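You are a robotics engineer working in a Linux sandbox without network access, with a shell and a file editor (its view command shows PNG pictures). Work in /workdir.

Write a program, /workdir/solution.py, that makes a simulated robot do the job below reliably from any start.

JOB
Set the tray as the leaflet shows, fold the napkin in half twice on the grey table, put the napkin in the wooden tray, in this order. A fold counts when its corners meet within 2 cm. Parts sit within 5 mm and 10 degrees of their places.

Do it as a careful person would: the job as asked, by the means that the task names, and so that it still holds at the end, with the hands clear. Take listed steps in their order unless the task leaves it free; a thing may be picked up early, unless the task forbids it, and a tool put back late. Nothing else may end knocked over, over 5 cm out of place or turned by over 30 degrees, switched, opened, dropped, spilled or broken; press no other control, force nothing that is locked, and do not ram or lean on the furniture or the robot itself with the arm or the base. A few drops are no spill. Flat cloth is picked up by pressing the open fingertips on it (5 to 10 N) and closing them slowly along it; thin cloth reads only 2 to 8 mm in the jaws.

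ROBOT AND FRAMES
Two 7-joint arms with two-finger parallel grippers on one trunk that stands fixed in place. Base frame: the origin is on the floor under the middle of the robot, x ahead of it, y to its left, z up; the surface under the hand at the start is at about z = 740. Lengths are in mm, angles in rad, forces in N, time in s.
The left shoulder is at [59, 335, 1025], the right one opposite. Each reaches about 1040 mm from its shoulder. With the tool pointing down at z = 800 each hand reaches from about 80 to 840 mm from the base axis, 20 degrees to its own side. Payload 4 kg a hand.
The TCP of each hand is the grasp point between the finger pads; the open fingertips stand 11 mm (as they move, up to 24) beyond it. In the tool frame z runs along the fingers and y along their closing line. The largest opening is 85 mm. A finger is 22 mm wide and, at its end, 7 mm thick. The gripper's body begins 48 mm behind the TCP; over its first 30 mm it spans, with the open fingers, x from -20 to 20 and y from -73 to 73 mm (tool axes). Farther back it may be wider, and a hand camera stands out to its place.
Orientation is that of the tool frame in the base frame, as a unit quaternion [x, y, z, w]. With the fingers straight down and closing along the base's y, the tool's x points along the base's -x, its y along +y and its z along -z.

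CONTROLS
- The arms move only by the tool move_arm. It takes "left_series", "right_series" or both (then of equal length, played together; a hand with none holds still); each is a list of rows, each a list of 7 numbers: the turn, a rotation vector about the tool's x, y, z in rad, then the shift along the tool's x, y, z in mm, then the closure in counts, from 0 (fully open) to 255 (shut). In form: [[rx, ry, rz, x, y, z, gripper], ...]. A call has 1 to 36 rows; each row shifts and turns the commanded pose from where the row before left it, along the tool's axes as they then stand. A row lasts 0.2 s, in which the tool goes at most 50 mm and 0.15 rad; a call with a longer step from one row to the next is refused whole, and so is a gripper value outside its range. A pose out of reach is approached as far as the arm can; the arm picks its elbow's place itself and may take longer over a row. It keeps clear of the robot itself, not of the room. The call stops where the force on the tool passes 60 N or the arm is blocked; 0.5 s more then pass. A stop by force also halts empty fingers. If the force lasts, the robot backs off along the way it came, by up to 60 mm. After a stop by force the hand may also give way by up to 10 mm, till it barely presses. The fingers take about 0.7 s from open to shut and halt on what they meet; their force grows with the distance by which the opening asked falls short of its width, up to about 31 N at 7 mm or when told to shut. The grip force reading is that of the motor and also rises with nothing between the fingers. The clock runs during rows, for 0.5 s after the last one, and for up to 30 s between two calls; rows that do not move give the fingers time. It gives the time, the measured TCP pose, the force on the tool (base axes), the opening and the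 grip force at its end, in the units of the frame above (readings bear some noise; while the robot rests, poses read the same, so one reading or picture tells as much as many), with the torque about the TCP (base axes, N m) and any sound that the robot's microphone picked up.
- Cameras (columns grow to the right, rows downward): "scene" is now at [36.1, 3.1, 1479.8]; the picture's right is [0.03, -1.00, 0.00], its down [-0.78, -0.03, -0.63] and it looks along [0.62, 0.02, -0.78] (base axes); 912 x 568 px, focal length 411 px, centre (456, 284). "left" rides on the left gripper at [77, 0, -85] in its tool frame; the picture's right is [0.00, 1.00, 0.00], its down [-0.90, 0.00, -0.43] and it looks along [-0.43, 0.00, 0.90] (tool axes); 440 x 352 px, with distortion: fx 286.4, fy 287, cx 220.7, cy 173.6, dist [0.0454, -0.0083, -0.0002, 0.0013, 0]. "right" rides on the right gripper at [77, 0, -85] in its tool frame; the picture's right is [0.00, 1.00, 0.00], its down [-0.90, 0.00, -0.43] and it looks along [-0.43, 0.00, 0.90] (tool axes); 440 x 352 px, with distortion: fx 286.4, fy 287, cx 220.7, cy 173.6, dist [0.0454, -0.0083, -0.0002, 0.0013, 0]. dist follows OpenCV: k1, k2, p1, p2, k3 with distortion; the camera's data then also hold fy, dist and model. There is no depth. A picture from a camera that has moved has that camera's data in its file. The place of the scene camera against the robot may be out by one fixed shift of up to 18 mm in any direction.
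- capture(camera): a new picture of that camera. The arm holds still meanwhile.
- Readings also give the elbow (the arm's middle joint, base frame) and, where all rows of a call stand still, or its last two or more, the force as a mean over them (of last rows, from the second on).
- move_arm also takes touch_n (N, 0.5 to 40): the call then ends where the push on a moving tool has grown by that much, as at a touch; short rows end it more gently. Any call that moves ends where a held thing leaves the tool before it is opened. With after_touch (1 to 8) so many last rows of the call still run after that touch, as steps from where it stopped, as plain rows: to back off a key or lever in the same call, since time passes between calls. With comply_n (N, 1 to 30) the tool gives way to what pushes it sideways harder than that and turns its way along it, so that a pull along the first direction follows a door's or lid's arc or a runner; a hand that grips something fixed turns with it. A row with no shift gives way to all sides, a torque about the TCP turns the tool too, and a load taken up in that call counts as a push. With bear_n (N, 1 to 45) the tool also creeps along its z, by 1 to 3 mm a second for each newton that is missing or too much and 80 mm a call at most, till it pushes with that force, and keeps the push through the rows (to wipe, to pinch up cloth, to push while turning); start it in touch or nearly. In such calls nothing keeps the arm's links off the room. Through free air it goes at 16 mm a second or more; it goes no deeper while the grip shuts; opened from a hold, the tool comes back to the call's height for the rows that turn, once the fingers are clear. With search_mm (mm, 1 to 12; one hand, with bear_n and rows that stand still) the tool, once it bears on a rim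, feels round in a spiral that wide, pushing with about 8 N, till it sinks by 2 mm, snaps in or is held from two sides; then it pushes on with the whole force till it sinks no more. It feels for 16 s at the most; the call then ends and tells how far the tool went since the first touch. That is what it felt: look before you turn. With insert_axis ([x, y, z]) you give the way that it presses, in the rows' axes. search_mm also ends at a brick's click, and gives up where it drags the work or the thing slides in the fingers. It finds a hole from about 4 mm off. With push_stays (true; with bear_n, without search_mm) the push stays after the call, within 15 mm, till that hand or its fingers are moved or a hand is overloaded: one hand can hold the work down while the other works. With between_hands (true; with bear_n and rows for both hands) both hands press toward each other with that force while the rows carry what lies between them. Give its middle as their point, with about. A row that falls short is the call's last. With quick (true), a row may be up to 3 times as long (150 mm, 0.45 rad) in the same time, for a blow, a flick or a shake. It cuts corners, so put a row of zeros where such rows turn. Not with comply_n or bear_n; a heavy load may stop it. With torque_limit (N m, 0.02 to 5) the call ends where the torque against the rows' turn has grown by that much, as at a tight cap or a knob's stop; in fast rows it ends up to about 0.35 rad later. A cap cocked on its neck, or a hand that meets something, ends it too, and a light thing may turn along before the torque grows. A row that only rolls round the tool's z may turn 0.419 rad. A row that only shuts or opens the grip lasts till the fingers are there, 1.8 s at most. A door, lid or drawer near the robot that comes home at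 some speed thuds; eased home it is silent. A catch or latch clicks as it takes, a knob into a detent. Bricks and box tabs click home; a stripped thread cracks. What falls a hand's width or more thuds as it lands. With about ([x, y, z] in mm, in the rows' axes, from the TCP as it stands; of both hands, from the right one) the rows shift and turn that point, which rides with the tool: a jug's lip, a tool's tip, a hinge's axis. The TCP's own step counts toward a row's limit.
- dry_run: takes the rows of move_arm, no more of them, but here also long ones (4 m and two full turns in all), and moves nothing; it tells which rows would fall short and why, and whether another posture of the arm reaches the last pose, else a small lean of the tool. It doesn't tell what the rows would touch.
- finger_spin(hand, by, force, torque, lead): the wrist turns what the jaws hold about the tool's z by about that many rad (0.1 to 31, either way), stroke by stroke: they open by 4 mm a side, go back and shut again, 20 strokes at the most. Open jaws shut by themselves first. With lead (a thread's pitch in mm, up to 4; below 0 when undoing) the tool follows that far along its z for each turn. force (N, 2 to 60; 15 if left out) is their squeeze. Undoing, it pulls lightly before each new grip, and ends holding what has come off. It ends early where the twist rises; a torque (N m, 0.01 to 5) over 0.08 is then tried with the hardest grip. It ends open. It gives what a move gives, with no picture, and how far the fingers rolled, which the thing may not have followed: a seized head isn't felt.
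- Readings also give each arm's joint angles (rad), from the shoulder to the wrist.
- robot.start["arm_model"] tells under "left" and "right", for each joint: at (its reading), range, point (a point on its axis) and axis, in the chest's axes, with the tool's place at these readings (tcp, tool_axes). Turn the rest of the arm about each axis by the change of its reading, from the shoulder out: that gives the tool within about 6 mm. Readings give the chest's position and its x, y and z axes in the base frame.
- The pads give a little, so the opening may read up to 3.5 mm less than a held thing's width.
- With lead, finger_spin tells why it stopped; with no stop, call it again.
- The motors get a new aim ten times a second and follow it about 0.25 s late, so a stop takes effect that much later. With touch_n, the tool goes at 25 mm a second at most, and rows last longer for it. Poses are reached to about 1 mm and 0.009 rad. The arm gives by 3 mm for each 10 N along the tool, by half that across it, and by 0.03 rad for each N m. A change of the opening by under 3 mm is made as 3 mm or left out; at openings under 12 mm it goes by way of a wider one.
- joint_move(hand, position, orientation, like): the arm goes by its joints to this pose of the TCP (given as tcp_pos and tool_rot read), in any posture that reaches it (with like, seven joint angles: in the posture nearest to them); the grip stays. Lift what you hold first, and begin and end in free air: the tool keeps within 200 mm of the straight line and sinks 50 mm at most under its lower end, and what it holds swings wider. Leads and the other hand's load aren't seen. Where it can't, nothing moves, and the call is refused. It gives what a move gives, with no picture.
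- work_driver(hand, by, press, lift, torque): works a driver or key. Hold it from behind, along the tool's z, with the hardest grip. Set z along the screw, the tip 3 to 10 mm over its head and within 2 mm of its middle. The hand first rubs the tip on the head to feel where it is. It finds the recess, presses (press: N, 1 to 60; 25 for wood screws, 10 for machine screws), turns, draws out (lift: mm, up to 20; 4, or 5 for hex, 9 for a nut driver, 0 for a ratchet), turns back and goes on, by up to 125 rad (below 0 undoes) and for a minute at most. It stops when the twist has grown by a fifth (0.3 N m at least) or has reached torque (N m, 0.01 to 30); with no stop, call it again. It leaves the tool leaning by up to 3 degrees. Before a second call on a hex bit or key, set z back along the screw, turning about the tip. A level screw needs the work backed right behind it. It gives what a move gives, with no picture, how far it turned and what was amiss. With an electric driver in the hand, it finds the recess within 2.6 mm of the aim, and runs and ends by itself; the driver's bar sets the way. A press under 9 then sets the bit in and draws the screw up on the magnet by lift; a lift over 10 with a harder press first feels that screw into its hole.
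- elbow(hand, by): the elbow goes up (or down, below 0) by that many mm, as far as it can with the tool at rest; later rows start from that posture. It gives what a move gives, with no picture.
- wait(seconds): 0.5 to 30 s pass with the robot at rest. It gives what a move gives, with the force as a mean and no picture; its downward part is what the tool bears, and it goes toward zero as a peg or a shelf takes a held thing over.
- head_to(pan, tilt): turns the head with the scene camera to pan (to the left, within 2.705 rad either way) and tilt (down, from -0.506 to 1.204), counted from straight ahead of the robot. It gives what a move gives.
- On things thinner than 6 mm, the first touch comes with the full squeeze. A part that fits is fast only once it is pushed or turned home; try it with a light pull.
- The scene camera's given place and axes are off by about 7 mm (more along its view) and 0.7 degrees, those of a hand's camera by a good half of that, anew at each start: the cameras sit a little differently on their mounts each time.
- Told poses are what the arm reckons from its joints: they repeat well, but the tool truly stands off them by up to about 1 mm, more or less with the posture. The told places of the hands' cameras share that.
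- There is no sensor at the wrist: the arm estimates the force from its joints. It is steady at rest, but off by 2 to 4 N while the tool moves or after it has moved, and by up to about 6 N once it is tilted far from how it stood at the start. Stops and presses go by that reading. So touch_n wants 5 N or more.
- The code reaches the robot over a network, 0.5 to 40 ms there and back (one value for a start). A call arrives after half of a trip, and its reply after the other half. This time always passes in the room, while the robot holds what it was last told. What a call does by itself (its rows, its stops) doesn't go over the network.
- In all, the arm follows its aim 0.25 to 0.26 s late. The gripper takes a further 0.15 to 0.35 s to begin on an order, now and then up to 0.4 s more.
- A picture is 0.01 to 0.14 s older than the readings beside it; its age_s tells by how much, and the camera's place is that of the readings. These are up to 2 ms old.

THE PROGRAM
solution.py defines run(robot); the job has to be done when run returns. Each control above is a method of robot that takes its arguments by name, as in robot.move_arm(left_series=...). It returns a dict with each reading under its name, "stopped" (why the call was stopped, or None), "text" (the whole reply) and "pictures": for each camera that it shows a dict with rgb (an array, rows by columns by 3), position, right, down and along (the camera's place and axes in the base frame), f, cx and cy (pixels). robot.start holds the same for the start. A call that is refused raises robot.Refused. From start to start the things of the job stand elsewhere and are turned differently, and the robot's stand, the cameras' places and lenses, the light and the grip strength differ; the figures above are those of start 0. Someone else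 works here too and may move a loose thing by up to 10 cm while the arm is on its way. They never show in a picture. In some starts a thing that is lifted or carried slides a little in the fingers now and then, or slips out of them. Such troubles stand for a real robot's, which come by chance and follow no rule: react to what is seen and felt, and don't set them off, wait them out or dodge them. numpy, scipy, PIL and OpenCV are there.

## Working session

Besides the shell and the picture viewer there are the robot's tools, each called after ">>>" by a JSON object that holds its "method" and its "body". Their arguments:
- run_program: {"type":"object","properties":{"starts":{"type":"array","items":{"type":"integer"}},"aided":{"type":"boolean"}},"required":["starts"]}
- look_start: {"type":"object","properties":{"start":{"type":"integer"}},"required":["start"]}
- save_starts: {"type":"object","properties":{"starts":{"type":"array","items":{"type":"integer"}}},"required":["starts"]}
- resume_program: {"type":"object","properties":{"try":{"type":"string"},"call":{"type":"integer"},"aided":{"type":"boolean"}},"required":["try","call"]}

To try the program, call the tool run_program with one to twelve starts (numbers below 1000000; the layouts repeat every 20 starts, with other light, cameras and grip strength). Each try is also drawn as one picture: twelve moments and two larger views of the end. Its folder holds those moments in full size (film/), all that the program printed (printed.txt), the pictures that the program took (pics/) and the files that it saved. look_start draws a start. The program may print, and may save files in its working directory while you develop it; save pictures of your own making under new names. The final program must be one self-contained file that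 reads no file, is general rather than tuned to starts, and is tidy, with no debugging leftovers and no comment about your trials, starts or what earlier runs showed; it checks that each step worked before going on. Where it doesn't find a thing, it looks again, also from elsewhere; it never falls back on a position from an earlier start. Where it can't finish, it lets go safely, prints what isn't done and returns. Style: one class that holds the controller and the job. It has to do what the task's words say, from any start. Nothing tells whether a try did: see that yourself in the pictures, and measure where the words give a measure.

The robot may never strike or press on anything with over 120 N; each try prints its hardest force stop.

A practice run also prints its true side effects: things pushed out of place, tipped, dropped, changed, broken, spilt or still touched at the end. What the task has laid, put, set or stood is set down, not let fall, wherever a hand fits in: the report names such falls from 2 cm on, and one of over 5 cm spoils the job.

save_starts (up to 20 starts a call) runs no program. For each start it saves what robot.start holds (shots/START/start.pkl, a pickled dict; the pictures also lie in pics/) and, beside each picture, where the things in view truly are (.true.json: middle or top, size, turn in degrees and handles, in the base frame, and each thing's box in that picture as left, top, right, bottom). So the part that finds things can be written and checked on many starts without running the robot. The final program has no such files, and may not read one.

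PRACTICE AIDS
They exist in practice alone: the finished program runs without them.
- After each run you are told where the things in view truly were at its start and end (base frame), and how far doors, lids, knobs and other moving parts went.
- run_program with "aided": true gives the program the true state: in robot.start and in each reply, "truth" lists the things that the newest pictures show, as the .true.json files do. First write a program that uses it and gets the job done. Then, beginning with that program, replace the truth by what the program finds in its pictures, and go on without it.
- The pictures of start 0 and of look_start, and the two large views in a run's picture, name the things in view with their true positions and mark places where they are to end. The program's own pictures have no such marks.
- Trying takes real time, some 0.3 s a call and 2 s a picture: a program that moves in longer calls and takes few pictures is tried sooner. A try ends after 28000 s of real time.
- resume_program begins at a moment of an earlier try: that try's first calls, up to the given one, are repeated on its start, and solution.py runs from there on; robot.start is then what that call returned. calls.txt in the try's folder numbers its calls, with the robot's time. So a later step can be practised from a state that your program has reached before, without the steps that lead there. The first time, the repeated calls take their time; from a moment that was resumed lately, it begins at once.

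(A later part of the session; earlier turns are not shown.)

```bash
cd /workdir; sed -n 1040,1350p solution.py
```

```text
        raise RuntimeError(f"the napkin is out of the {hand} arm's reach")

    @staticmethod
    def lower_tip_at(point, axes, opening):
        """The pose with the lower one of the two fingertips at the point."""
        downward = -np.sign(axes[2, 1]) * axes[:, 1]
        return point - fingertip(opening) * axes[:, 2] - downward * opening / 2, axes

    def tips(self, hand):
        """Where the shut fingertips are."""
        position, axes = self.pose(hand)
        return position + fingertip(0) * axes[:, 2]

    def has_cloth(self, *hands):
        return all(self.opening(hand) > 0.8 for hand in hands)

    def follow(self, stages, step):
        """Takes the hands through stages, each a pose for one hand or both.

        They go on where cloth that goes slack reads as a lost load, or one arm has yet to make
        room for the other.
        """
        for stage in stages:
            if "left" in stage and self.now["left_elbow"][1] > SHOULDER["left"][1] + 20:
                self.now = self.robot.elbow(hand="left", by=100)  # up, and so in from the wall
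            for slack in (12, 12, 20, 20):
                stopped = self.move({hand: [pose] for hand, pose in stage.items()}, step=step)
                if stopped and "left the tool" not in stopped:
                    raise RuntimeError(f"the arms were stopped at the napkin: {stopped}")
                if not stopped and all(np.linalg.norm(self.pose(hand)[0] - stage[hand][0]) < slack for hand in stage):
                    break
            else:
                raise RuntimeError("the arms could not go on with the napkin")

    def press(self, poses, opening):
        """Sets the open fingertips down from above these poses and bears on the cloth."""
        self.follow([{hand: (position + height * Z, axes, opening) for hand, (position, axes) in poses.items()}
                     for height in (40, 0)], 15)
        self.move({hand: [(None, None, None, 5)] for hand in poses}, bear_n=PRESS)

    def lift_off(self, *hands):
        self.move({hand: [(self.pose(hand)[0] + 100 * Z,), (None, None, OPEN)] for hand in hands})

    def drag(self, way, opening):
        """The left hand presses on the cloth and slides it along a way of points and yaws."""
        poses = [self.reach("left", point + 9 * Z, tool(yaw), opening, toward(yaw)) for point, yaw in way]
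        self.park("right")
        self.travel("left", poses[0][0] + 150 * Z, poses[0][1])
        self.press({"left": poses[0]}, opening)
        sunk = (self.pose("left")[0] - poses[0][0]) * Z
        self.go("left", *[(position + sunk, axes) for position, axes in poses[1:]], step=9, turn=0.05, bear_n=PRESS)
        self.lift_off("left")
        self.park("left")

    def pinch(self, poses):
        """Pinches up a tuck at each pose. After a miss it spreads the cloth out again."""
        openings = [*np.linspace(PINCH, 13, 9), 0]
        self.press(poses, PINCH)
        self.move({hand: [(None, None, opening) for opening in openings[1:]] + [(None, None, None, 2)]
                   for hand in poses}, bear_n=PRESS)
        if self.has_cloth(*poses):
            return True
        self.move({hand: [(None, None, opening) for opening in openings[-2::-1]] for hand in poses}, bear_n=PRESS)
        self.lift_off(*poses)
        return False

    def clamp(self, y):
        """The right hand takes the corners that stand over the table's edge at y, by their faces."""
        def pose(ahead, height, opening=64):
            return self.lower_tip_at(point + ahead * toward(CLAMP_HEADING) + height * Z, axes, opening) + (opening,)

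        point, axes = np.array([self.front - 16, y + CLAMP_DEPTH, TABLE]), pointing(CLAMP_HEADING, CLAMP_LEAN)
        self.travel("right", pose(-40, 140)[0], axes, most_twist=np.pi / 2)
        stopped = self.go("right", pose(-42, -5), pose(-42, -38))
        if not stopped and not self.go("right", pose(-6, -38), pose(0, -2), step=12):
            self.go("right", *[pose(0, -2, opening) for opening in np.repeat((48, 32, 16), 2)], (None, None, 0))
            if self.has_cloth("right"):
                return True
        self.go("right", pose(0, -12, 30), pose(-42, -12, 30), pose(-42, 140, OPEN))
        return False

    def unclamp(self, *way):
        """Opens the right hand over its lower finger and draws that out by these shifts."""
        start, axes = self.tips("right"), self.pose("right")[1]
        self.go("right", self.lower_tip_at(start, axes, 14), (None, None, 14))
        self.go("right", *[self.lower_tip_at(start + shift, axes, 14) for shift in way], step=9)
        self.grip("right", OPEN)

    # ------------------------------------------------------------------ folding the napkin

    def place_for_folding(self, napkin):
        """Middle and yaw for the open napkin at which the hands reach its near and far side."""
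        near, y, yaw = napkin.corners[:2].mean(0), self.lane + 120, 0.1
        reach = SHOULDER["right"][0] - 15 + np.sqrt((FARTHEST - 17) ** 2 - (y - SHOULDER["right"][1]) ** 2)
        return np.array([max(self.front + 20, min(near[0], reach)), y, TABLE]) + NAPKIN / 2 * toward(yaw), yaw

    def shift_napkin(self, napkin, middle, yaw):
        """Drags the open napkin there, by the spot at which it also turns most nearly as it should."""
        plans = []
        for spot in np.r_[-125 + 1j * np.arange(-110, 70, 10), np.arange(-110, 30, 10) - 125j]:
            start = napkin.middle + abs(spot) * toward(np.angle(spot) + napkin.yaw)
            shift = middle + abs(spot) * toward(np.angle(spot) + yaw) - start
            turned = napkin.yaw
            for _ in range(10):
                lever = abs(spot) * left_of(toward(np.angle(spot) + turned))
                turned += lever @ shift / 10 / ((0.383 * NAPKIN) ** 2 + abs(spot) ** 2)
            cost = abs(turned - yaw) - 0.1 * unit(start - napkin.middle) @ unit(shift)
            plans.append((cost, [(start, napkin.yaw), (start + shift, turned)]))
        self.drag(min(plans, key=lambda plan: plan[0])[1], 50)

    def fold_first(self, napkin):
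        """Lifts the open napkin by its middle line, so that it hangs in half, and lays it down so.

        The hands keep the lean with which they pinched and come down at a flat slope, or the cloth
        would buckle at the fingers.
        """
        def stage(middle, yaw, height, holding=True):
            return {hand: self.reach(hand, middle + side * (half + 2) * toward(yaw) + height * Z,
                                     tool(yaw, holding * tool_angles(poses[hand][1])[1]))
                    for hand, side in zip(HANDS, (1, -1))}

        middle, yaw = napkin.middle, napkin.yaw
        half, hang = napkin.lengths.mean() / 2 - 15, (NAPKIN - PINCH) / 2
        poses = {hand: self.reach(hand, middle + side * half * toward(yaw) + 10 * Z, tool(yaw), PINCH, toward(yaw))
                 for hand, side in zip(HANDS, (1, -1))}
        self.travel("left", poses["left"][0] + 150 * Z, poses["left"][1])
        self.travel("right", poses["right"][0] + 140 * Z - 110 * Y, poses["right"][1])
        if not self.lies_as_seen(napkin) or not self.pinch(poses):
            return
        self.follow([stage(middle, yaw, height) for height in (30, hang + 30)], 15)
        edge = np.array([max(self.front + 5, 290) + NAPKIN / 2, max(self.lane - 20, 100), TABLE])
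        arc = ((-5, hang + 25), (10, hang), (60, hang - 35), (hang + 2, 30), (hang + 22, 19), (hang + 42, 8))
        self.follow([stage(edge + y * Y, 0, height) for y, height in arc], 13)
        self.move({hand: [(None, None, 30)] for hand in HANDS})
        self.follow([stage(edge + (hang + 62) * Y, 0, height, holding=False) for height in (50, 90)], 20)
        self.go("right", (self.pose("right")[0] + 80 * Z - 150 * Y, None, OPEN), step=35)
        self.grip("left", OPEN)

    def pull_over_edge(self, strip):
        """The left hand pulls the strip by its tuck till the near corners overhang. Gives the strip then."""
        self.go("left", (self.pose("left")[0] + 8 * Z,))
        for _ in range(3):
            strip = self.see_napkin(strip.middle, 310)
            near, far = strip.corners[[0, 3]]
            short = (far - (NAPKIN + 2) * unit(far - near))[0] - (self.front - OVERHANG)
            if short < 4:
                break
            tuck = flat(self.tips("left")) + short * (0.4 * Y - X) + (TABLE + 8) * Z
            self.follow([{"left": self.reach("left", tuck, self.pose("left")[1], sway=X)}], 9)
        return strip

    def take_near_end(self, strip):
        """Takes the strip's near end taut between the hands. Gives the strip then, or None after a miss."""
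        along = unit(strip.corners[3] - strip.corners[0])
        point = strip.corners[0] + (PINCH / 2 + 1) * along + (NAPKIN / 2 - 16) * left_of(along)
        pose = self.reach("left", point + 9 * Z, tool(heading(left_of(along))), PINCH, left_of(along))
        self.travel("left", pose[0] + 150 * Z, pose[1])
        if not self.pinch({"left": pose}):
            return None
        for _ in range(2):
            strip = self.pull_over_edge(strip)
            if self.clamp(strip.corners[0, 1] + 1):
                self.go("left", (self.pose("left")[0] + 22 * Y,), step=1.5, touch_n=5)
                return strip
        raise RuntimeError("the napkin's corners could not be taken")

    def fold_second(self, strip):
        """Turns the strip's near half over like a page: the left hand holds the crease, the right the corners.

        The hands end as the mirror image of how they began, which leaves no slack in the upper half.
        """
        def stage(point, turn, lead=0.0, slant=0.0):
            direction = CLAMP_HEADING + (np.pi - 2 * CLAMP_HEADING) * turn / np.pi - slant / (NAPKIN / 2)
            right = pointing(direction, CLAMP_LEAN) @ Rotation.from_rotvec(0.86 * turn * Z).as_matrix()
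            ahead = 20 * np.cos(turn) - 4 * turn / np.pi + lead + slant * span / (NAPKIN / 2)
            tuck = point + (ahead, span, -20 * np.sin(turn) - 5 * (turn > 3))
            return {"right": self.reach("right", point, right),
                    "left": self.reach("left", tuck, tilted(tool(np.pi / 2), 0.2 * turn / np.pi * X), sway=X)}

        strip = self.take_near_end(strip)
        if not strip:
            return
        start, depth = flat(self.tips("right")) + TABLE * Z, CLAMP_DEPTH + 5
        span, length = self.tips("left")[1] - start[1] - 1, strip.corners[3, 0] - start[0]
        rise = ((0.03, 40, 0.3, 0), (0.2, 100, 0.9, 0), (0.4, 125, 1.5, 0), (0.565, 115, 2.1, 12))
        self.follow([stage(start + (share * length, 0, height), turn, lead) for share, height, turn, lead in rise], 15)
        fall = ((-87, 75, 2.6), (-52, 35, 2.9))
        self.follow([stage(strip.corners[3] + (x, depth, height), turn, 12) for x, height, turn in fall], 12)
        corner, slant = self.far_side(strip)
        self.follow([stage(corner + (-23, depth, 17), np.pi, slant=slant)], 12)
        self.smooth_tuck()
        inward = unit(flat(self.pose("right")[1][:, 2]))
        self.unclamp(4 * Z - 43 * inward, 70 * Z - 55 * inward)
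        self.lift_off("left")

    def smooth_tuck(self):
        """The left hand lets its tuck go and strokes it flat, just above the cloth below."""
        def pose(x, height):
            return self.reach("left", tuck + x * X + (9 + height) * Z, tool(np.pi / 2), sway=X)

        tuck, position = flat(self.tips("left")) + TABLE * Z, self.pose("left")[0]
        self.go("left", (position + 6 * Z,), (None, None, 40), (position + 45 * Z,))
        self.go("left", (*pose(-25, 40), 0), (None, None, None, 2))
        self.go("left", pose(-25, 0), (None, None, None, 2), pose(65, 0), step=8)

    def fold_napkin(self):
        """Folds till the napkin lies in quarters, looking after each move."""
        tray = self.on_tray(*box(0, 0, 380, 230, 0, corner=0).T[:3])
        self.lane = max(self.holder.at[1] + 100, tray[:, 1].max() + 45)
        self.park("left")
        napkin = self.see_napkin(self.spot_napkin(), 470)
        for _ in range(9):
            folds, around, distance = self.folds(napkin), napkin.middle, 470
            if folds == 2:
                self.napkin = napkin
                return
            if folds == 1:
                self.fold_second(napkin)
                around, distance = self.tips("left") * (X + Y) + np.array([-100, -60, TABLE]), 280
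            elif folds == 0:
                around, yaw = self.place_for_folding(napkin)
                if apart(around, napkin.middle) > 30 or abs(yaw - napkin.yaw) > 0.2:
                    self.shift_napkin(napkin, around, yaw)
                else:
                    self.fold_first(napkin)
                    around, distance = self.tips("left") * Y + np.array([max(self.front, 285) + 155, -100, TABLE]), 310
            else:
                break
            self.park("left")
            napkin = self.see_napkin(around, distance)
        raise RuntimeError("the napkin does not lie neatly folded")

    # ------------------------------------------------------------------ stowing the napkin

    def slide_to_edge(self, square, turn):
        """Slides the folded napkin, turning it, till its near side overhangs. Gives it as it then lies."""
        goal = np.array([self.front - OVERHANG - 6 + NAPKIN / 4, max(self.lane + 100, 220), TABLE])
        for _ in range(3):
            start = square.corners[3] + (NAPKIN / 4 + 3) * np.sqrt(2) * toward(square.yaw + 3 * np.pi / 4)
            if not turn and abs(start - goal)[0] < 7 and abs(square.yaw) < 0.15:
                break
            yaws = np.linspace(0, turn - square.yaw, 6) - turn / 2
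            self.drag([(point + 12 * left_of(toward(yaw)), yaw)
                       for point, yaw in zip(np.linspace(start, goal, 6), yaws)], 80)
            square, turn = self.see_napkin(goal, 280), 0
        return square

    def lay_in_tray(self):
        """Lifts the clamped napkin so that it hangs flat from its corners, and lays it down across the compartment."""
        def stage(point, direction, dip, skew=0.0):
            axes = tilted(pointing(direction, np.pi / 2), dip * toward(direction + skew))
            return {"right": self.reach("right", point, axes)}

        hang, start = 185, flat(self.tips("right")) + TABLE * Z
        aloft = start + 70 * unit(X + Y) + (hang + 110) * Z
        self.follow([stage(start + x * unit(X + Y) + height * Z, CLAMP_HEADING, np.pi / 2 - CLAMP_LEAN)
                     for x, height in ((15, 35), (60, 130))] + [stage(aloft, 1.15, 0.47)], 18)
        self.travel("right", *stage(aloft, 0.2, 1.5, -0.6)["right"])  # by the joints, as the wrist passes straight
        yaw = wrap(2 * self.tray.yaw + np.pi) / 2
        end = self.on_tray(*COMPARTMENT, TRAY_FLOOR) - 37 * toward(yaw) + 60 * left_of(toward(yaw))
        arc = ((hang + 17, hang + 100, 1.45, -0.6), (hang + 17, hang + 10, 1.45, -0.6), (hang + 5, hang, 1.45, -0.6),
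               (hang - 40, hang - 35, 1.45, -0.6), (64, 67, 1.3, -0.6), (28, 32, 1.1, -0.3), (0, 12, 1.07, 0))
        stages = [stage(end + x * toward(yaw - 0.85) + z * Z, yaw - 0.3, dip, skew) for x, z, dip, skew in arc]
        self.follow(stages[:2], 22)
        self.follow(stages[2:], 13)
        self.unclamp(*[height * Z - x * toward(yaw - 0.2) for x, height in ((25, 6), (50, 35), (50, 90))])

    def stow_napkin(self):
        """Carries the folded napkin into the tray's compartment by its four loose corners."""
        square = self.napkin
        for turn in (-np.pi / 2, 0, 0):
            square = self.slide_to_edge(square, turn)
            if self.clamp(square.corners[0, 1] + 3):
                break
            square = self.see_napkin(square.middle, 280)
        else:
            raise RuntimeError("the folded napkin could not be taken")
        self.lay_in_tray()
        square = self.see_napkin(self.on_tray(*COMPARTMENT, 0), 280, TRAY_FLOOR)
        if self.folds(square) != 2 or self.off_tray(square.corners).max() > 0:
            raise RuntimeError("the napkin does not lie neatly in the tray")

    # ------------------------------------------------------------------ the job

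    def withdraw(self):
        """Sets down whatever the hands still hold and takes them away."""
        holding = [hand for hand in HANDS if self.asked[hand] == 0]
        if holding:
            self.move({hand: [(flat(self.pose(hand)[0]) + (TABLE + 30) * Z,)] for hand in holding}, touch_n=8)
            self.move({hand: [(None, None, min(self.opening(hand) + 18, OPEN))] for hand in holding})
            self.lift_off(*holding)
        for hand in reversed(HANDS):
            self.park(hand)

    def run(self):
        steps = {"finding the things": self.find_things, "setting the tray": self.set_tray,
                 "folding the napkin": self.fold_napkin, "putting the napkin in the tray": self.stow_napkin}
        try:
            for name, step in list(steps.items()):
                step()
                del steps[name]
        except (RuntimeError, self.robot.Refused) as trouble:
            print(f"Not done: {', '.join(steps)} ({trouble}).")
        try:
            self.withdraw()
        except (RuntimeError, self.robot.Refused) as trouble:
            print(f"The hands could not be taken away ({trouble}).")


def run(robot):
    BreakfastJob(robot).run()
```

```bash
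cd /workdir; cat tools/mk2.sh; tail -c 200 src/d_tray.py | cat -A | tail -5; head -c 200 src/e_napkin.py | cat -A | head -4; ls; ls tools; grep -n -B1 -A1 -Pzo '\n\n\n    [#d@]' solution.py | tr '\0' '\n' | head
```

```text
#!/bin/bash
cd /workdir; cat src/[a-z]_*.py > src/final.txt; cat src/final.txt src/dev.py $1 > solution.py; python3 -m py_compile solution.py
lf.look("right", np.array([self.front + 100, -80, TABLE]), 330)],$
                        (self.front + 20, -350), (self.front + 150, 200))$
        self.calibrate_on_tray()$
        self.find_parts()$
$
$
    # ------------------------------------------------------------------ seeing the napkin$
$
    @staticmethod$
__pycache__
bak
exp
pics
runs
shots
solution.py
src
start0
tools
view
base.py
cl.py
cl.sh
cl2.py
cloth.py
crop.py
cw.py
cy.py
cz.py
det.py
edge.py
eg.py
f1s.py
fix030.pkl
fl.sh
fm.sh
ft.sh
fz.py
hang.py
jay.py
logs.sh
mk.sh
mk2.sh
mk3.sh
mksrc.py
mo.py
mont.py
nl.sh
o506.py
off.py
ov.py
pat.py
prof.py
r503.py
rect.py
rl.sh
rn.sh
rp.py
rs.sh
sheet.py
st.py
state.py
tl.sh
vcheck.py
vis0.py
1:


    #
```

```bash
cd /workdir; sed -i '1{/^$/d}' src/e_napkin.py; tools/mk2.sh; cp src/final.txt solution.py; diff solution.py bak/src_084/final.txt; python3 -m py_compile solution.py && echo ok
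```

```text
945a946
> 
ok
```

>>> {"method": "run_program", "body": {"starts": [520,521,522,524,525,527,528,530,531,546,559,556]}}

```text
start 520: the program ran to its end; ended at 727 s after 350 calls; force stops 0; side effects: none; picture: runs/085_start520/film.png
truly, at the start (base frame, mm): breakfast tray middle [717.0, -252.0, 751.0], turned 100.0 degrees; egg cup middle [463.0, -140.0, 758.0], turned 90.0 degrees; boiled egg middle [499.0, 12.0, 772.0], turned 90.0 degrees; egg cup middle [531.0, -153.0, 758.0], turned 90.0 degrees; boiled egg middle [499.0, -62.0, 772.0], turned 90.0 degrees; egg spoon middle [493.0, -227.0, 748.0], turned -84.0 degrees; egg spoon middle [472.0, -289.0, 748.0], turned 102.0 degrees; salt pot middle [469.0, -373.0, 768.0], turned -24.0 degrees; pepper pot middle [415.0, -359.0, 768.0], turned 13.0 degrees; mustard pot middle [536.0, -370.0, 757.0], turned -4.0 degrees; mustard lid middle [480.0, 159.0, 754.0], turned 70.0 degrees; napkin middle [710.0, 268.0, 740.0], its own corners [[528.0, 395.0, 741.0], [582.0, 97.0, 741.0], [882.0, 146.0, 741.0], [827.0, 444.0, 741.0]], 100% lying open; grey table top [747.0, 34.0, 740.0], turned 90.0 degrees; wooden tray top [731.0, -330.0, 748.0], turned 100.0 degrees; pulp holder middle [499.0, -25.0, 749.0], turned 90.0 degrees
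truly, at the end (base frame, mm): breakfast tray middle [717.0, -252.0, 751.0], turned 100.0 degrees; egg cup middle [704.0, -190.0, 770.0], turned 69.0 degrees; boiled egg middle [777.0, -177.0, 796.0], turned 64.0 degrees; egg cup middle [777.0, -177.0, 770.0], turned 82.0 degrees; boiled egg middle [704.0, -191.0, 796.0], turned 64.0 degrees; egg spoon middle [730.0, -130.0, 760.0], turned 100.0 degrees; egg spoon middle [722.0, -90.0, 760.0], turned 100.0 degrees; salt pot middle [630.0, -217.0, 780.0], turned 44.0 degrees; pepper pot middle [622.0, -167.0, 780.0], turned 81.0 degrees; mustard pot middle [613.0, -118.0, 769.0], turned 21.0 degrees; mustard lid middle [615.0, -118.0, 793.0], turned 36.0 degrees; napkin middle [732.0, -323.0, 751.0], its own corners [[654.0, -264.0, 752.0], [658.0, -264.0, 751.0], [647.0, -266.0, 749.0], [651.0, -263.0, 749.0]], 27% lying open; grey table top [747.0, 34.0, 740.0], turned 90.0 degrees; wooden tray top [731.0, -330.0, 748.0], turned 100.0 degrees; breakfast leaflet middle [976.0, -166.0, 873.0], turned -90.0 degrees

start 521: the program ran to its end; ended at 763 s after 367 calls; force stops 0; side effects: none; picture: runs/085_start521/film.png
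truly, at the start (base frame, mm): breakfast tray middle [617.0, -150.0, 751.0], turned -84.0 degrees; egg cup middle [313.0, -157.0, 758.0], turned -179.0 degrees; boiled egg middle [379.0, 13.0, 772.0], turned 82.0 degrees; egg cup middle [415.0, -150.0, 758.0], turned -52.0 degrees; boiled egg middle [375.0, 215.0, 768.0], turned -179.0 degrees; egg spoon middle [311.0, -405.0, 748.0], turned 0.0 degrees; egg spoon middle [369.0, -254.0, 748.0], turned 91.0 degrees; salt pot middle [442.0, -372.0, 768.0], turned -102.0 degrees; pepper pot middle [362.0, -354.0, 768.0], turned 79.0 degrees; mustard pot middle [426.0, -319.0, 757.0], turned 95.0 degrees; mustard lid middle [357.0, 143.0, 754.0], turned -23.0 degrees; napkin middle [594.0, 258.0, 740.0], its own corners [[428.0, 405.0, 741.0], [447.0, 103.0, 741.0], [750.0, 117.0, 741.0], [731.0, 419.0, 741.0]], 100% lying open; grey table top [647.0, 34.0, 740.0], turned 90.0 degrees; wooden tray top [608.0, -70.0, 748.0], turned -84.0 degrees; pulp holder middle [374.0, -24.0, 749.0], turned 82.0 degrees; breakfast leaflet middle [876.0, -166.0, 873.0], turned -90.0 degrees
truly, at the end (base frame, mm): breakfast tray middle [617.0, -150.0, 751.0], turned -84.0 degrees; egg cup middle [626.0, -212.0, 770.0], turned 151.0 degrees; boiled egg middle [551.0, -218.0, 796.0], turned 54.0 degrees; egg cup middle [552.0, -219.0, 770.0], turned -61.0 degrees; boiled egg middle [625.0, -212.0, 796.0], turned 130.0 degrees; egg spoon middle [601.0, -309.0, 760.0], turned -83.0 degrees; egg spoon middle [596.0, -271.0, 760.0], turned -83.0 degrees; salt pot middle [700.0, -191.0, 780.0], turned -34.0 degrees; pepper pot middle [707.0, -240.0, 780.0], turned 140.0 degrees; mustard pot middle [712.0, -290.0, 769.0], turned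 120.0 degrees; mustard lid middle [712.0, -289.0, 793.0], turned -83.0 degrees; napkin middle [603.0, -66.0, 751.0], its own corners [[530.0, 2.0, 751.0], [525.0, -3.0, 750.0], [526.0, -1.0, 749.0], [530.0, 0.0, 749.0]], 27% lying open; grey table top [647.0, 34.0, 740.0], turned 90.0 degrees; wooden tray top [608.0, -70.0, 748.0], turned -84.0 degrees; breakfast leaflet middle [876.0, -166.0, 873.0], turned -90.0 degrees

start 522: the program ran to its end; ended at 733 s after 338 calls; force stops 0; side effects: none; picture: runs/085_start522/film.png
truly, at the start (base frame, mm): breakfast tray middle [723.0, -246.0, 751.0], turned 87.0 degrees; egg cup middle [458.0, -159.0, 758.0], turned 90.0 degrees; boiled egg middle [490.0, -4.0, 772.0], turned 68.0 degrees; egg cup middle [531.0, -154.0, 758.0], turned 90.0 degrees; boiled egg middle [662.0, 8.0, 768.0], turned 123.0 degrees; egg spoon middle [497.0, -218.0, 748.0], turned -89.0 degrees; egg spoon middle [479.0, -279.0, 748.0], turned -95.0 degrees; salt pot middle [550.0, -377.0, 768.0], turned 169.0 degrees; pepper pot middle [434.0, -357.0, 768.0], turned 45.0 degrees; mustard pot middle [491.0, -346.0, 757.0], turned 95.0 degrees; mustard lid middle [474.0, 147.0, 754.0], turned 60.0 degrees; napkin middle [713.0, 258.0, 740.0], its own corners [[587.0, 441.0, 741.0], [533.0, 143.0, 741.0], [830.0, 83.0, 741.0], [885.0, 380.0, 741.0]], 100% lying open; grey table top [747.0, 34.0, 740.0], turned 90.0 degrees; wooden tray top [719.0, -326.0, 748.0], turned 87.0 degrees; pulp holder middle [476.0, -39.0, 749.0], turned 68.0 degrees
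truly, at the end (base frame, mm): breakfast tray middle [723.0, -246.0, 751.0], turned 87.0 degrees; egg cup middle [725.0, -185.0, 770.0], turned 64.0 degrees; boiled egg middle [798.0, -188.0, 796.0], turned 43.0 degrees; egg cup middle [798.0, -187.0, 770.0], turned 82.0 degrees; boiled egg middle [725.0, -185.0, 796.0], turned 106.0 degrees; egg spoon middle [765.0, -131.0, 760.0], turned 86.0 degrees; egg spoon middle [767.0, -90.0, 760.0], turned 87.0 degrees; salt pot middle [648.0, -192.0, 780.0], turned -140.0 degrees; pepper pot middle [650.0, -142.0, 780.0], turned 97.0 degrees; mustard pot middle [652.0, -92.0, 769.0], turned 122.0 degrees; mustard lid middle [654.0, -91.0, 793.0], turned 43.0 degrees; napkin middle [720.0, -320.0, 752.0], its own corners [[663.0, -240.0, 752.0], [665.0, -243.0, 751.0], [653.0, -243.0, 749.0], [656.0, -241.0, 749.0]], 27% lying open; grey table top [747.0, 34.0, 740.0], turned 90.0 degrees; wooden tray top [719.0, -326.0, 748.0], turned 87.0 degrees; breakfast leaflet middle [983.0, -126.0, 873.0], turned -89.0 degrees

start 524: the program ran to its end; ended at 656 s after 314 calls; force stops 0; side effects: none; picture: runs/085_start524/film.png
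truly, at the start (base frame, mm): breakfast tray middle [572.0, -165.0, 751.0], turned -84.0 degrees; egg cup middle [310.0, -127.0, 758.0], turned 23.0 degrees; boiled egg middle [369.0, 46.0, 772.0], turned 89.0 degrees; egg cup middle [399.0, -145.0, 758.0], turned 91.0 degrees; boiled egg middle [289.0, 62.0, 768.0], turned -154.0 degrees; egg spoon middle [369.0, -223.0, 748.0], turned -90.0 degrees; egg spoon middle [355.0, -280.0, 748.0], turned -89.0 degrees; salt pot middle [351.0, -337.0, 768.0], turned 45.0 degrees; pepper pot middle [273.0, -414.0, 768.0], turned 68.0 degrees; mustard pot middle [370.0, -398.0, 757.0], turned 17.0 degrees; mustard lid middle [305.0, 192.0, 754.0], turned 4.0 degrees; napkin middle [570.0, 256.0, 740.0], its own corners [[405.0, 405.0, 741.0], [421.0, 103.0, 741.0], [725.0, 113.0, 741.0], [709.0, 415.0, 741.0]], 100% lying open; grey table top [597.0, 33.0, 740.0], turned 90.0 degrees; wooden tray top [564.0, -86.0, 748.0], turned -84.0 degrees; pulp holder middle [368.0, 9.0, 749.0], turned 89.0 degrees
truly, at the end (base frame, mm): breakfast tray middle [572.0, -165.0, 751.0], turned -84.0 degrees; egg cup middle [580.0, -226.0, 770.0], turned -11.0 degrees; boiled egg middle [507.0, -235.0, 796.0], turned 46.0 degrees; egg cup middle [507.0, -234.0, 770.0], turned 73.0 degrees; boiled egg middle [579.0, -226.0, 796.0], turned 155.0 degrees; egg spoon middle [549.0, -286.0, 760.0], turned -85.0 degrees; egg spoon middle [554.0, -326.0, 760.0], turned -84.0 degrees; salt pot middle [655.0, -209.0, 780.0], turned 105.0 degrees; pepper pot middle [660.0, -257.0, 780.0], turned 143.0 degrees; mustard pot middle [664.0, -307.0, 769.0], turned 41.0 degrees; mustard lid middle [665.0, -307.0, 793.0], turned -65.0 degrees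; napkin middle [566.0, -78.0, 751.0], its own corners [[491.0, -11.0, 751.0], [493.0, -12.0, 750.0], [485.0, -16.0, 750.0], [489.0, -16.0, 749.0]], 27% lying open; grey table top [597.0, 33.0, 740.0], turned 90.0 degrees; wooden tray top [564.0, -86.0, 748.0], turned -84.0 degrees; breakfast leaflet middle [828.0, -180.0, 873.0], turned -91.0 degrees

start 525: the program ran to its end; ended at 665 s after 325 calls; force stops 0; side effects: none; picture: runs/085_start525/film.png
truly, at the start (base frame, mm): breakfast tray middle [644.0, -90.0, 751.0], turned 87.0 degrees; egg cup middle [410.0, -52.0, 758.0], turned 84.0 degrees; boiled egg middle [449.0, 97.0, 772.0], turned 69.0 degrees; egg cup middle [481.0, -54.0, 758.0], turned 90.0 degrees; boiled egg middle [412.0, 276.0, 768.0], turned -155.0 degrees; egg spoon middle [445.0, -116.0, 748.0], turned -92.0 degrees; egg spoon middle [436.0, -166.0, 748.0], turned -96.0 degrees; salt pot middle [449.0, -222.0, 768.0], turned 5.0 degrees; pepper pot middle [387.0, -270.0, 768.0], turned -178.0 degrees; mustard pot middle [452.0, -294.0, 757.0], turned -106.0 degrees; mustard lid middle [411.0, 200.0, 754.0], turned -10.0 degrees; napkin middle [635.0, 379.0, 740.0], its own corners [[461.0, 516.0, 741.0], [497.0, 216.0, 741.0], [799.0, 247.0, 741.0], [763.0, 547.0, 741.0]], 100% lying open; grey table top [697.0, 134.0, 740.0], turned 90.0 degrees; wooden tray top [640.0, -170.0, 748.0], turned 87.0 degrees; pulp holder middle [436.0, 62.0, 749.0], turned 69.0 degrees; breakfast leaflet middle [914.0, 35.0, 873.0], turned -93.0 degrees
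truly, at the end (base frame, mm): breakfast tray middle [644.0, -90.0, 751.0], turned 87.0 degrees; egg cup middle [645.0, -28.0, 770.0], turned 68.0 degrees; boiled egg middle [718.0, -31.0, 796.0], turned 42.0 degrees; egg cup middle [718.0, -32.0, 770.0], turned 81.0 degrees; boiled egg middle [646.0, -28.0, 796.0], turned 170.0 degrees; egg spoon middle [685.0, 66.0, 760.0], turned 86.0 degrees; egg spoon middle [684.0, 26.0, 760.0], turned 88.0 degrees; salt pot middle [568.0, -37.0, 780.0], turned 31.0 degrees; pepper pot middle [570.0, 14.0, 780.0], turned -135.0 degrees; mustard pot middle [573.0, 64.0, 769.0], turned -80.0 degrees; mustard lid middle [573.0, 64.0, 793.0], turned -36.0 degrees; napkin middle [636.0, -163.0, 752.0], its own corners [[579.0, -85.0, 751.0], [582.0, -85.0, 751.0], [571.0, -84.0, 750.0], [575.0, -85.0, 749.0]], 27% lying open; grey table top [697.0, 134.0, 740.0], turned 90.0 degrees; wooden tray top [640.0, -170.0, 748.0], turned 87.0 degrees

start 527: the program ran to its end; ended at 744 s after 345 calls; force stops 0; side effects: none; picture: runs/085_start527/film.png
truly, at the start (base frame, mm): breakfast tray middle [738.0, -137.0, 751.0], turned -88.0 degrees; egg cup middle [564.0, -81.0, 758.0], turned 61.0 degrees; boiled egg middle [480.0, 39.0, 772.0], turned 93.0 degrees; egg cup middle [471.0, -121.0, 758.0], turned 69.0 degrees; boiled egg middle [484.0, -35.0, 772.0], turned 93.0 degrees; egg spoon middle [493.0, -193.0, 748.0], turned -94.0 degrees; egg spoon middle [516.0, -247.0, 748.0], turned -89.0 degrees; salt pot middle [565.0, -369.0, 768.0], turned -133.0 degrees; pepper pot middle [497.0, -316.0, 768.0], turned 82.0 degrees; mustard pot middle [500.0, -376.0, 757.0], turned -2.0 degrees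; mustard lid middle [459.0, 127.0, 754.0], turned -15.0 degrees; napkin middle [715.0, 256.0, 740.0], its own corners [[585.0, 436.0, 741.0], [538.0, 137.0, 741.0], [838.0, 84.0, 741.0], [884.0, 383.0, 741.0]], 100% lying open; grey table top [747.0, 34.0, 740.0], turned 90.0 degrees; wooden tray top [736.0, -57.0, 748.0], turned -88.0 degrees; pulp holder middle [482.0, 2.0, 749.0], turned 93.0 degrees
truly, at the end (base frame, mm): breakfast tray middle [739.0, -137.0, 751.0], turned -88.0 degrees; egg cup middle [669.0, -200.0, 770.0], turned 44.0 degrees; boiled egg middle [668.0, -200.0, 796.0], turned 59.0 degrees; egg cup middle [743.0, -199.0, 770.0], turned 52.0 degrees; boiled egg middle [742.0, -199.0, 796.0], turned 68.0 degrees; egg spoon middle [710.0, -295.0, 760.0], turned -88.0 degrees; egg spoon middle [708.0, -256.0, 760.0], turned -88.0 degrees; salt pot middle [818.0, -184.0, 780.0], turned -134.0 degrees; pepper pot middle [820.0, -234.0, 780.0], turned 81.0 degrees; mustard pot middle [822.0, -285.0, 769.0], turned -37.0 degrees; mustard lid middle [821.0, -285.0, 793.0], turned -67.0 degrees; napkin middle [731.0, -56.0, 752.0], its own corners [[668.0, 17.0, 751.0], [661.0, 13.0, 750.0], [661.0, 18.0, 749.0], [665.0, 21.0, 749.0]], 28% lying open; grey table top [747.0, 34.0, 740.0], turned 90.0 degrees; wooden tray top [736.0, -57.0, 748.0], turned -88.0 degrees; breakfast leaflet middle [974.0, -164.0, 873.0], turned -91.0 degrees

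start 528: the program ran to its end; ended at 664 s after 323 calls; force stops 0; side effects: none; picture: runs/085_start528/film.png
truly, at the start (base frame, mm): breakfast tray middle [635.0, -83.0, 751.0], turned -87.0 degrees; egg cup middle [359.0, -103.0, 758.0], turned 90.0 degrees; boiled egg middle [372.0, 47.0, 772.0], turned 110.0 degrees; egg cup middle [437.0, -108.0, 758.0], turned 85.0 degrees; boiled egg middle [397.0, -23.0, 772.0], turned 110.0 degrees; egg spoon middle [410.0, -165.0, 748.0], turned -93.0 degrees; egg spoon middle [346.0, -247.0, 748.0], turned 22.0 degrees; salt pot middle [433.0, -264.0, 768.0], turned 97.0 degrees; pepper pot middle [520.0, -342.0, 768.0], turned -120.0 degrees; mustard pot middle [360.0, -338.0, 757.0], turned -166.0 degrees; mustard lid middle [342.0, 256.0, 754.0], turned -36.0 degrees; napkin middle [562.0, 340.0, 740.0], its own corners [[389.0, 479.0, 741.0], [422.0, 179.0, 741.0], [725.0, 207.0, 741.0], [691.0, 507.0, 741.0]], 100% lying open; grey table top [647.0, 84.0, 740.0], turned 90.0 degrees; wooden tray top [630.0, -3.0, 748.0], turned -87.0 degrees; pulp holder middle [385.0, 12.0, 749.0], turned 110.0 degrees; breakfast leaflet middle [876.0, -116.0, 873.0], turned -90.0 degrees
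truly, at the end (base frame, mm): breakfast tray middle [635.0, -83.0, 751.0], turned -87.0 degrees; egg cup middle [640.0, -144.0, 770.0], turned 72.0 degrees; boiled egg middle [640.0, -145.0, 796.0], turned 75.0 degrees; egg cup middle [566.0, -149.0, 770.0], turned 50.0 degrees; boiled egg middle [566.0, -148.0, 796.0], turned 83.0 degrees; egg spoon middle [606.0, -202.0, 760.0], turned -87.0 degrees; egg spoon middle [610.0, -242.0, 760.0], turned -87.0 degrees; salt pot middle [715.0, -128.0, 780.0], turned 148.0 degrees; pepper pot middle [719.0, -179.0, 780.0], turned -60.0 degrees; mustard pot middle [721.0, -229.0, 769.0], turned 168.0 degrees; mustard lid middle [722.0, -230.0, 793.0], turned -88.0 degrees; napkin middle [631.0, 3.0, 751.0], its own corners [[558.0, 75.0, 750.0], [560.0, 74.0, 749.0], [556.0, 70.0, 749.0], [560.0, 71.0, 749.0]], 26% lying open; grey table top [647.0, 84.0, 740.0], turned 90.0 degrees; wooden tray top [630.0, -3.0, 748.0], turned -87.0 degrees; breakfast leaflet middle [876.0, -116.0, 873.0], turned -90.0 degrees

start 530: the program ran to its end; ended at 685 s after 325 calls; force stops 0; side effects: none; picture: runs/085_start530/film.png
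truly, at the start (base frame, mm): breakfast tray middle [565.0, -252.0, 751.0], turned -87.0 degrees; egg cup middle [305.0, -129.0, 758.0], turned 85.0 degrees; boiled egg middle [323.0, 37.0, 772.0], turned 117.0 degrees; egg cup middle [389.0, -147.0, 758.0], turned 82.0 degrees; boiled egg middle [357.0, -28.0, 772.0], turned 117.0 degrees; egg spoon middle [323.0, -211.0, 748.0], turned -97.0 degrees; egg spoon middle [323.0, -263.0, 748.0], turned -89.0 degrees; salt pot middle [266.0, -346.0, 768.0], turned 148.0 degrees; pepper pot middle [339.0, -336.0, 768.0], turned -153.0 degrees; mustard pot middle [394.0, -398.0, 757.0], turned 138.0 degrees; mustard lid middle [491.0, 25.0, 754.0], turned -176.0 degrees; napkin middle [532.0, 280.0, 740.0], its own corners [[361.0, 422.0, 741.0], [390.0, 121.0, 741.0], [693.0, 143.0, 741.0], [664.0, 444.0, 741.0]], 100% lying open; grey table top [597.0, 33.0, 740.0], turned 90.0 degrees; wooden tray top [561.0, -172.0, 748.0], turned -87.0 degrees; pulp holder middle [340.0, 5.0, 749.0], turned 117.0 degrees; breakfast leaflet middle [830.0, -84.0, 873.0], turned -91.0 degrees
truly, at the end (base frame, mm): breakfast tray middle [565.0, -252.0, 751.0], turned -87.0 degrees; egg cup middle [570.0, -314.0, 770.0], turned 43.0 degrees; boiled egg middle [496.0, -318.0, 796.0], turned 66.0 degrees; egg cup middle [496.0, -317.0, 770.0], turned 56.0 degrees; boiled egg middle [569.0, -314.0, 796.0], turned 66.0 degrees; egg spoon middle [539.0, -411.0, 760.0], turned -87.0 degrees; egg spoon middle [536.0, -371.0, 760.0], turned -88.0 degrees; salt pot middle [646.0, -299.0, 780.0], turned -160.0 degrees; pepper pot middle [647.0, -348.0, 780.0], turned 157.0 degrees; mustard pot middle [650.0, -398.0, 769.0], turned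 138.0 degrees; mustard lid middle [651.0, -398.0, 793.0], turned 133.0 degrees; napkin middle [561.0, -162.0, 752.0], its own corners [[489.0, -91.0, 751.0], [492.0, -91.0, 750.0], [487.0, -95.0, 750.0], [491.0, -96.0, 749.0]], 26% lying open; grey table top [597.0, 33.0, 740.0], turned 90.0 degrees; wooden tray top [561.0, -172.0, 748.0], turned -87.0 degrees; breakfast leaflet middle [830.0, -84.0, 873.0], turned -91.0 degrees

start 531: the program ran to its end; ended at 751 s after 366 calls; force stops 0; side effects: none; picture: runs/085_start531/film.png
truly, at the start (base frame, mm): breakfast tray middle [612.0, -140.0, 751.0], turned -97.0 degrees; egg cup middle [347.0, -126.0, 758.0], turned 89.0 degrees; boiled egg middle [404.0, 36.0, 772.0], turned 81.0 degrees; egg cup middle [426.0, -120.0, 758.0], turned 74.0 degrees; boiled egg middle [392.0, -37.0, 772.0], turned 81.0 degrees; egg spoon middle [368.0, -216.0, 748.0], turned -96.0 degrees; egg spoon middle [399.0, -262.0, 748.0], turned -92.0 degrees; salt pot middle [415.0, -379.0, 768.0], turned -39.0 degrees; pepper pot middle [329.0, -402.0, 768.0], turned 175.0 degrees; mustard pot middle [341.0, -324.0, 757.0], turned -32.0 degrees; mustard lid middle [350.0, 147.0, 754.0], turned -135.0 degrees; napkin middle [577.0, 242.0, 740.0], its own corners [[417.0, 396.0, 741.0], [424.0, 93.0, 741.0], [727.0, 94.0, 741.0], [721.0, 397.0, 741.0]], 100% lying open; grey table top [647.0, 34.0, 740.0], turned 90.0 degrees; wooden tray top [621.0, -60.0, 748.0], turned -97.0 degrees; pulp holder middle [398.0, 0.0, 749.0], turned 81.0 degrees; breakfast leaflet middle [870.0, -178.0, 873.0], turned -90.0 degrees
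truly, at the end (base frame, mm): breakfast tray middle [612.0, -140.0, 751.0], turned -97.0 degrees; egg cup middle [605.0, -201.0, 770.0], turned 65.0 degrees; boiled egg middle [534.0, -193.0, 796.0], turned 56.0 degrees; egg cup middle [534.0, -193.0, 770.0], turned 61.0 degrees; boiled egg middle [605.0, -201.0, 796.0], turned 55.0 degrees; egg spoon middle [560.0, -293.0, 760.0], turned -97.0 degrees; egg spoon middle [564.0, -253.0, 760.0], turned -97.0 degrees; salt pot middle [683.0, -200.0, 780.0], turned 13.0 degrees; pepper pot middle [679.0, -249.0, 780.0], turned -119.0 degrees; mustard pot middle [671.0, -298.0, 769.0], turned -51.0 degrees; mustard lid middle [673.0, -298.0, 793.0], turned 165.0 degrees; napkin middle [621.0, -53.0, 751.0], its own corners [[564.0, 32.0, 751.0], [560.0, 32.0, 750.0], [562.0, 25.0, 749.0], [565.0, 23.0, 749.0]], 27% lying open; grey table top [647.0, 34.0, 740.0], turned 90.0 degrees; wooden tray top [621.0, -60.0, 748.0], turned -97.0 degrees; breakfast leaflet middle [870.0, -178.0, 873.0], turned -90.0 degrees

start 546: the program ran to its end; ended at 718 s after 360 calls; force stops 0; side effects: none; picture: runs/085_start546/film.png
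truly, at the start (base frame, mm): breakfast tray middle [580.0, -93.0, 751.0], turned 93.0 degrees; egg cup middle [398.0, -15.0, 758.0], turned 114.0 degrees; boiled egg middle [313.0, 108.0, 772.0], turned 85.0 degrees; egg cup middle [374.0, -98.0, 758.0], turned 99.0 degrees; boiled egg middle [306.0, 34.0, 772.0], turned 85.0 degrees; egg spoon middle [320.0, -165.0, 748.0], turned -84.0 degrees; egg spoon middle [323.0, -381.0, 748.0], turned 171.0 degrees; salt pot middle [334.0, -277.0, 768.0], turned -170.0 degrees; pepper pot middle [419.0, -210.0, 768.0], turned -90.0 degrees; mustard pot middle [393.0, -312.0, 757.0], turned 60.0 degrees; mustard lid middle [308.0, 180.0, 754.0], turned -77.0 degrees; napkin middle [512.0, 347.0, 740.0], its own corners [[354.0, 503.0, 741.0], [357.0, 200.0, 741.0], [660.0, 198.0, 741.0], [657.0, 500.0, 741.0]], 100% lying open; grey table top [597.0, 84.0, 740.0], turned 90.0 degrees; wooden tray top [584.0, -173.0, 748.0], turned 93.0 degrees; breakfast leaflet middle [827.0, -97.0, 873.0], turned -92.0 degrees; pulp holder middle [309.0, 71.0, 749.0], turned 85.0 degrees
truly, at the end (base frame, mm): breakfast tray middle [580.0, -93.0, 751.0], turned 93.0 degrees; egg cup middle [574.0, -30.0, 770.0], turned 106.0 degrees; boiled egg middle [649.0, -27.0, 796.0], turned 51.0 degrees; egg cup middle [649.0, -27.0, 770.0], turned 91.0 degrees; boiled egg middle [574.0, -30.0, 796.0], turned 59.0 degrees; egg spoon middle [608.0, 27.0, 760.0], turned 93.0 degrees; egg spoon middle [603.0, 68.0, 760.0], turned 93.0 degrees; salt pot middle [499.0, -47.0, 780.0], turned -127.0 degrees; pepper pot middle [496.0, 3.0, 780.0], turned -47.0 degrees; mustard pot middle [494.0, 52.0, 769.0], turned 102.0 degrees; mustard lid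 middle [495.0, 53.0, 793.0], turned -94.0 degrees; napkin middle [581.0, -166.0, 752.0], its own corners [[514.0, -94.0, 751.0], [508.0, -96.0, 750.0], [510.0, -95.0, 749.0], [514.0, -94.0, 749.0]], 27% lying open; grey table top [597.0, 84.0, 740.0], turned 90.0 degrees; wooden tray top [584.0, -173.0, 748.0], turned 93.0 degrees; breakfast leaflet middle [827.0, -97.0, 873.0], turned -92.0 degrees

start 559: the program ran to its end; ended at 685 s after 324 calls; force stops 0; side effects: none; picture: runs/085_start559/film.png
truly, at the start (base frame, mm): breakfast tray middle [723.0, -129.0, 751.0], turned -90.0 degrees; egg cup middle [469.0, -70.0, 758.0], turned 69.0 degrees; boiled egg middle [472.0, 190.0, 768.0], turned 94.0 degrees; egg cup middle [554.0, -150.0, 758.0], turned 64.0 degrees; boiled egg middle [552.0, -62.0, 772.0], turned 93.0 degrees; egg spoon middle [475.0, -221.0, 748.0], turned -92.0 degrees; egg spoon middle [649.0, -410.0, 748.0], turned -166.0 degrees; salt pot middle [530.0, -282.0, 768.0], turned 95.0 degrees; pepper pot middle [465.0, -319.0, 768.0], turned -1.0 degrees; mustard pot middle [528.0, -342.0, 757.0], turned 144.0 degrees; mustard lid middle [474.0, 105.0, 754.0], turned 82.0 degrees; napkin middle [706.0, 262.0, 740.0], its own corners [[578.0, 443.0, 741.0], [528.0, 145.0, 741.0], [827.0, 89.0, 741.0], [877.0, 387.0, 741.0]], 100% lying open; grey table top [747.0, 34.0, 740.0], turned 90.0 degrees; wooden tray top [724.0, -49.0, 748.0], turned -90.0 degrees; pulp holder middle [550.0, -25.0, 749.0], turned 93.0 degrees
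truly, at the end (base frame, mm): breakfast tray middle [723.0, -129.0, 751.0], turned -90.0 degrees; egg cup middle [723.0, -191.0, 770.0], turned 44.0 degrees; boiled egg middle [724.0, -191.0, 796.0], turned 51.0 degrees; egg cup middle [652.0, -191.0, 770.0], turned 47.0 degrees; boiled egg middle [652.0, -191.0, 796.0], turned 84.0 degrees; egg spoon middle [687.0, -247.0, 760.0], turned -90.0 degrees; egg spoon middle [689.0, -287.0, 760.0], turned -90.0 degrees; salt pot middle [801.0, -179.0, 780.0], turned 138.0 degrees; pepper pot middle [801.0, -230.0, 780.0], turned 51.0 degrees; mustard pot middle [800.0, -279.0, 769.0], turned 118.0 degrees; mustard lid middle [800.0, -279.0, 793.0], turned 49.0 degrees; napkin middle [719.0, -43.0, 751.0], its own corners [[656.0, 40.0, 749.0], [654.0, 38.0, 749.0], [653.0, 26.0, 749.0], [657.0, 27.0, 749.0]], 27% lying open; grey table top [747.0, 34.0, 740.0], turned 90.0 degrees; wooden tray top [724.0, -49.0, 748.0], turned -90.0 degrees; breakfast leaflet middle [981.0, -178.0, 873.0], turned -89.0 degrees

start 556: the program ran to its end; ended at 704 s after 340 calls; force stops 0; side effects: none; picture: runs/085_start556/film.png
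truly, at the start (base frame, mm): breakfast tray middle [698.0, -53.0, 751.0], turned -91.0 degrees; egg cup middle [444.0, -41.0, 758.0], turned 100.0 degrees; boiled egg middle [459.0, 116.0, 772.0], turned 84.0 degrees; egg cup middle [537.0, -56.0, 758.0], turned 96.0 degrees; boiled egg middle [451.0, 43.0, 772.0], turned 84.0 degrees; egg spoon middle [468.0, -117.0, 748.0], turned -97.0 degrees; egg spoon middle [495.0, -164.0, 748.0], turned -88.0 degrees; salt pot middle [444.0, -211.0, 768.0], turned -84.0 degrees; pepper pot middle [501.0, -277.0, 768.0], turned 13.0 degrees; mustard pot middle [599.0, -297.0, 757.0], turned -131.0 degrees; mustard lid middle [449.0, 274.0, 754.0], turned 3.0 degrees; napkin middle [682.0, 334.0, 740.0], its own corners [[546.0, 510.0, 741.0], [508.0, 210.0, 741.0], [809.0, 166.0, 741.0], [846.0, 466.0, 741.0]], 100% lying open; grey table top [747.0, 134.0, 740.0], turned 90.0 degrees; wooden tray top [699.0, 27.0, 748.0], turned -91.0 degrees; pulp holder middle [455.0, 80.0, 749.0], turned 84.0 degrees
truly, at the end (base frame, mm): breakfast tray middle [698.0, -53.0, 751.0], turned -91.0 degrees; egg cup middle [699.0, -115.0, 770.0], turned 84.0 degrees; boiled egg middle [623.0, -114.0, 796.0], turned 50.0 degrees; egg cup middle [624.0, -113.0, 770.0], turned 78.0 degrees; boiled egg middle [699.0, -114.0, 796.0], turned 59.0 degrees; egg spoon middle [662.0, -210.0, 760.0], turned -91.0 degrees; egg spoon middle [661.0, -170.0, 760.0], turned -91.0 degrees; salt pot middle [775.0, -104.0, 780.0], turned -41.0 degrees; pepper pot middle [774.0, -154.0, 780.0], turned 57.0 degrees; mustard pot middle [773.0, -204.0, 769.0], turned -123.0 degrees; mustard lid middle [773.0, -204.0, 793.0], turned -48.0 degrees;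 napkin middle [697.0, 30.0, 752.0], its own corners [[634.0, 106.0, 751.0], [635.0, 104.0, 750.0], [628.0, 105.0, 749.0], [632.0, 107.0, 749.0]], 27% lying open; grey table top [747.0, 134.0, 740.0], turned 90.0 degrees; wooden tray top [699.0, 27.0, 748.0], turned -91.0 degrees
```

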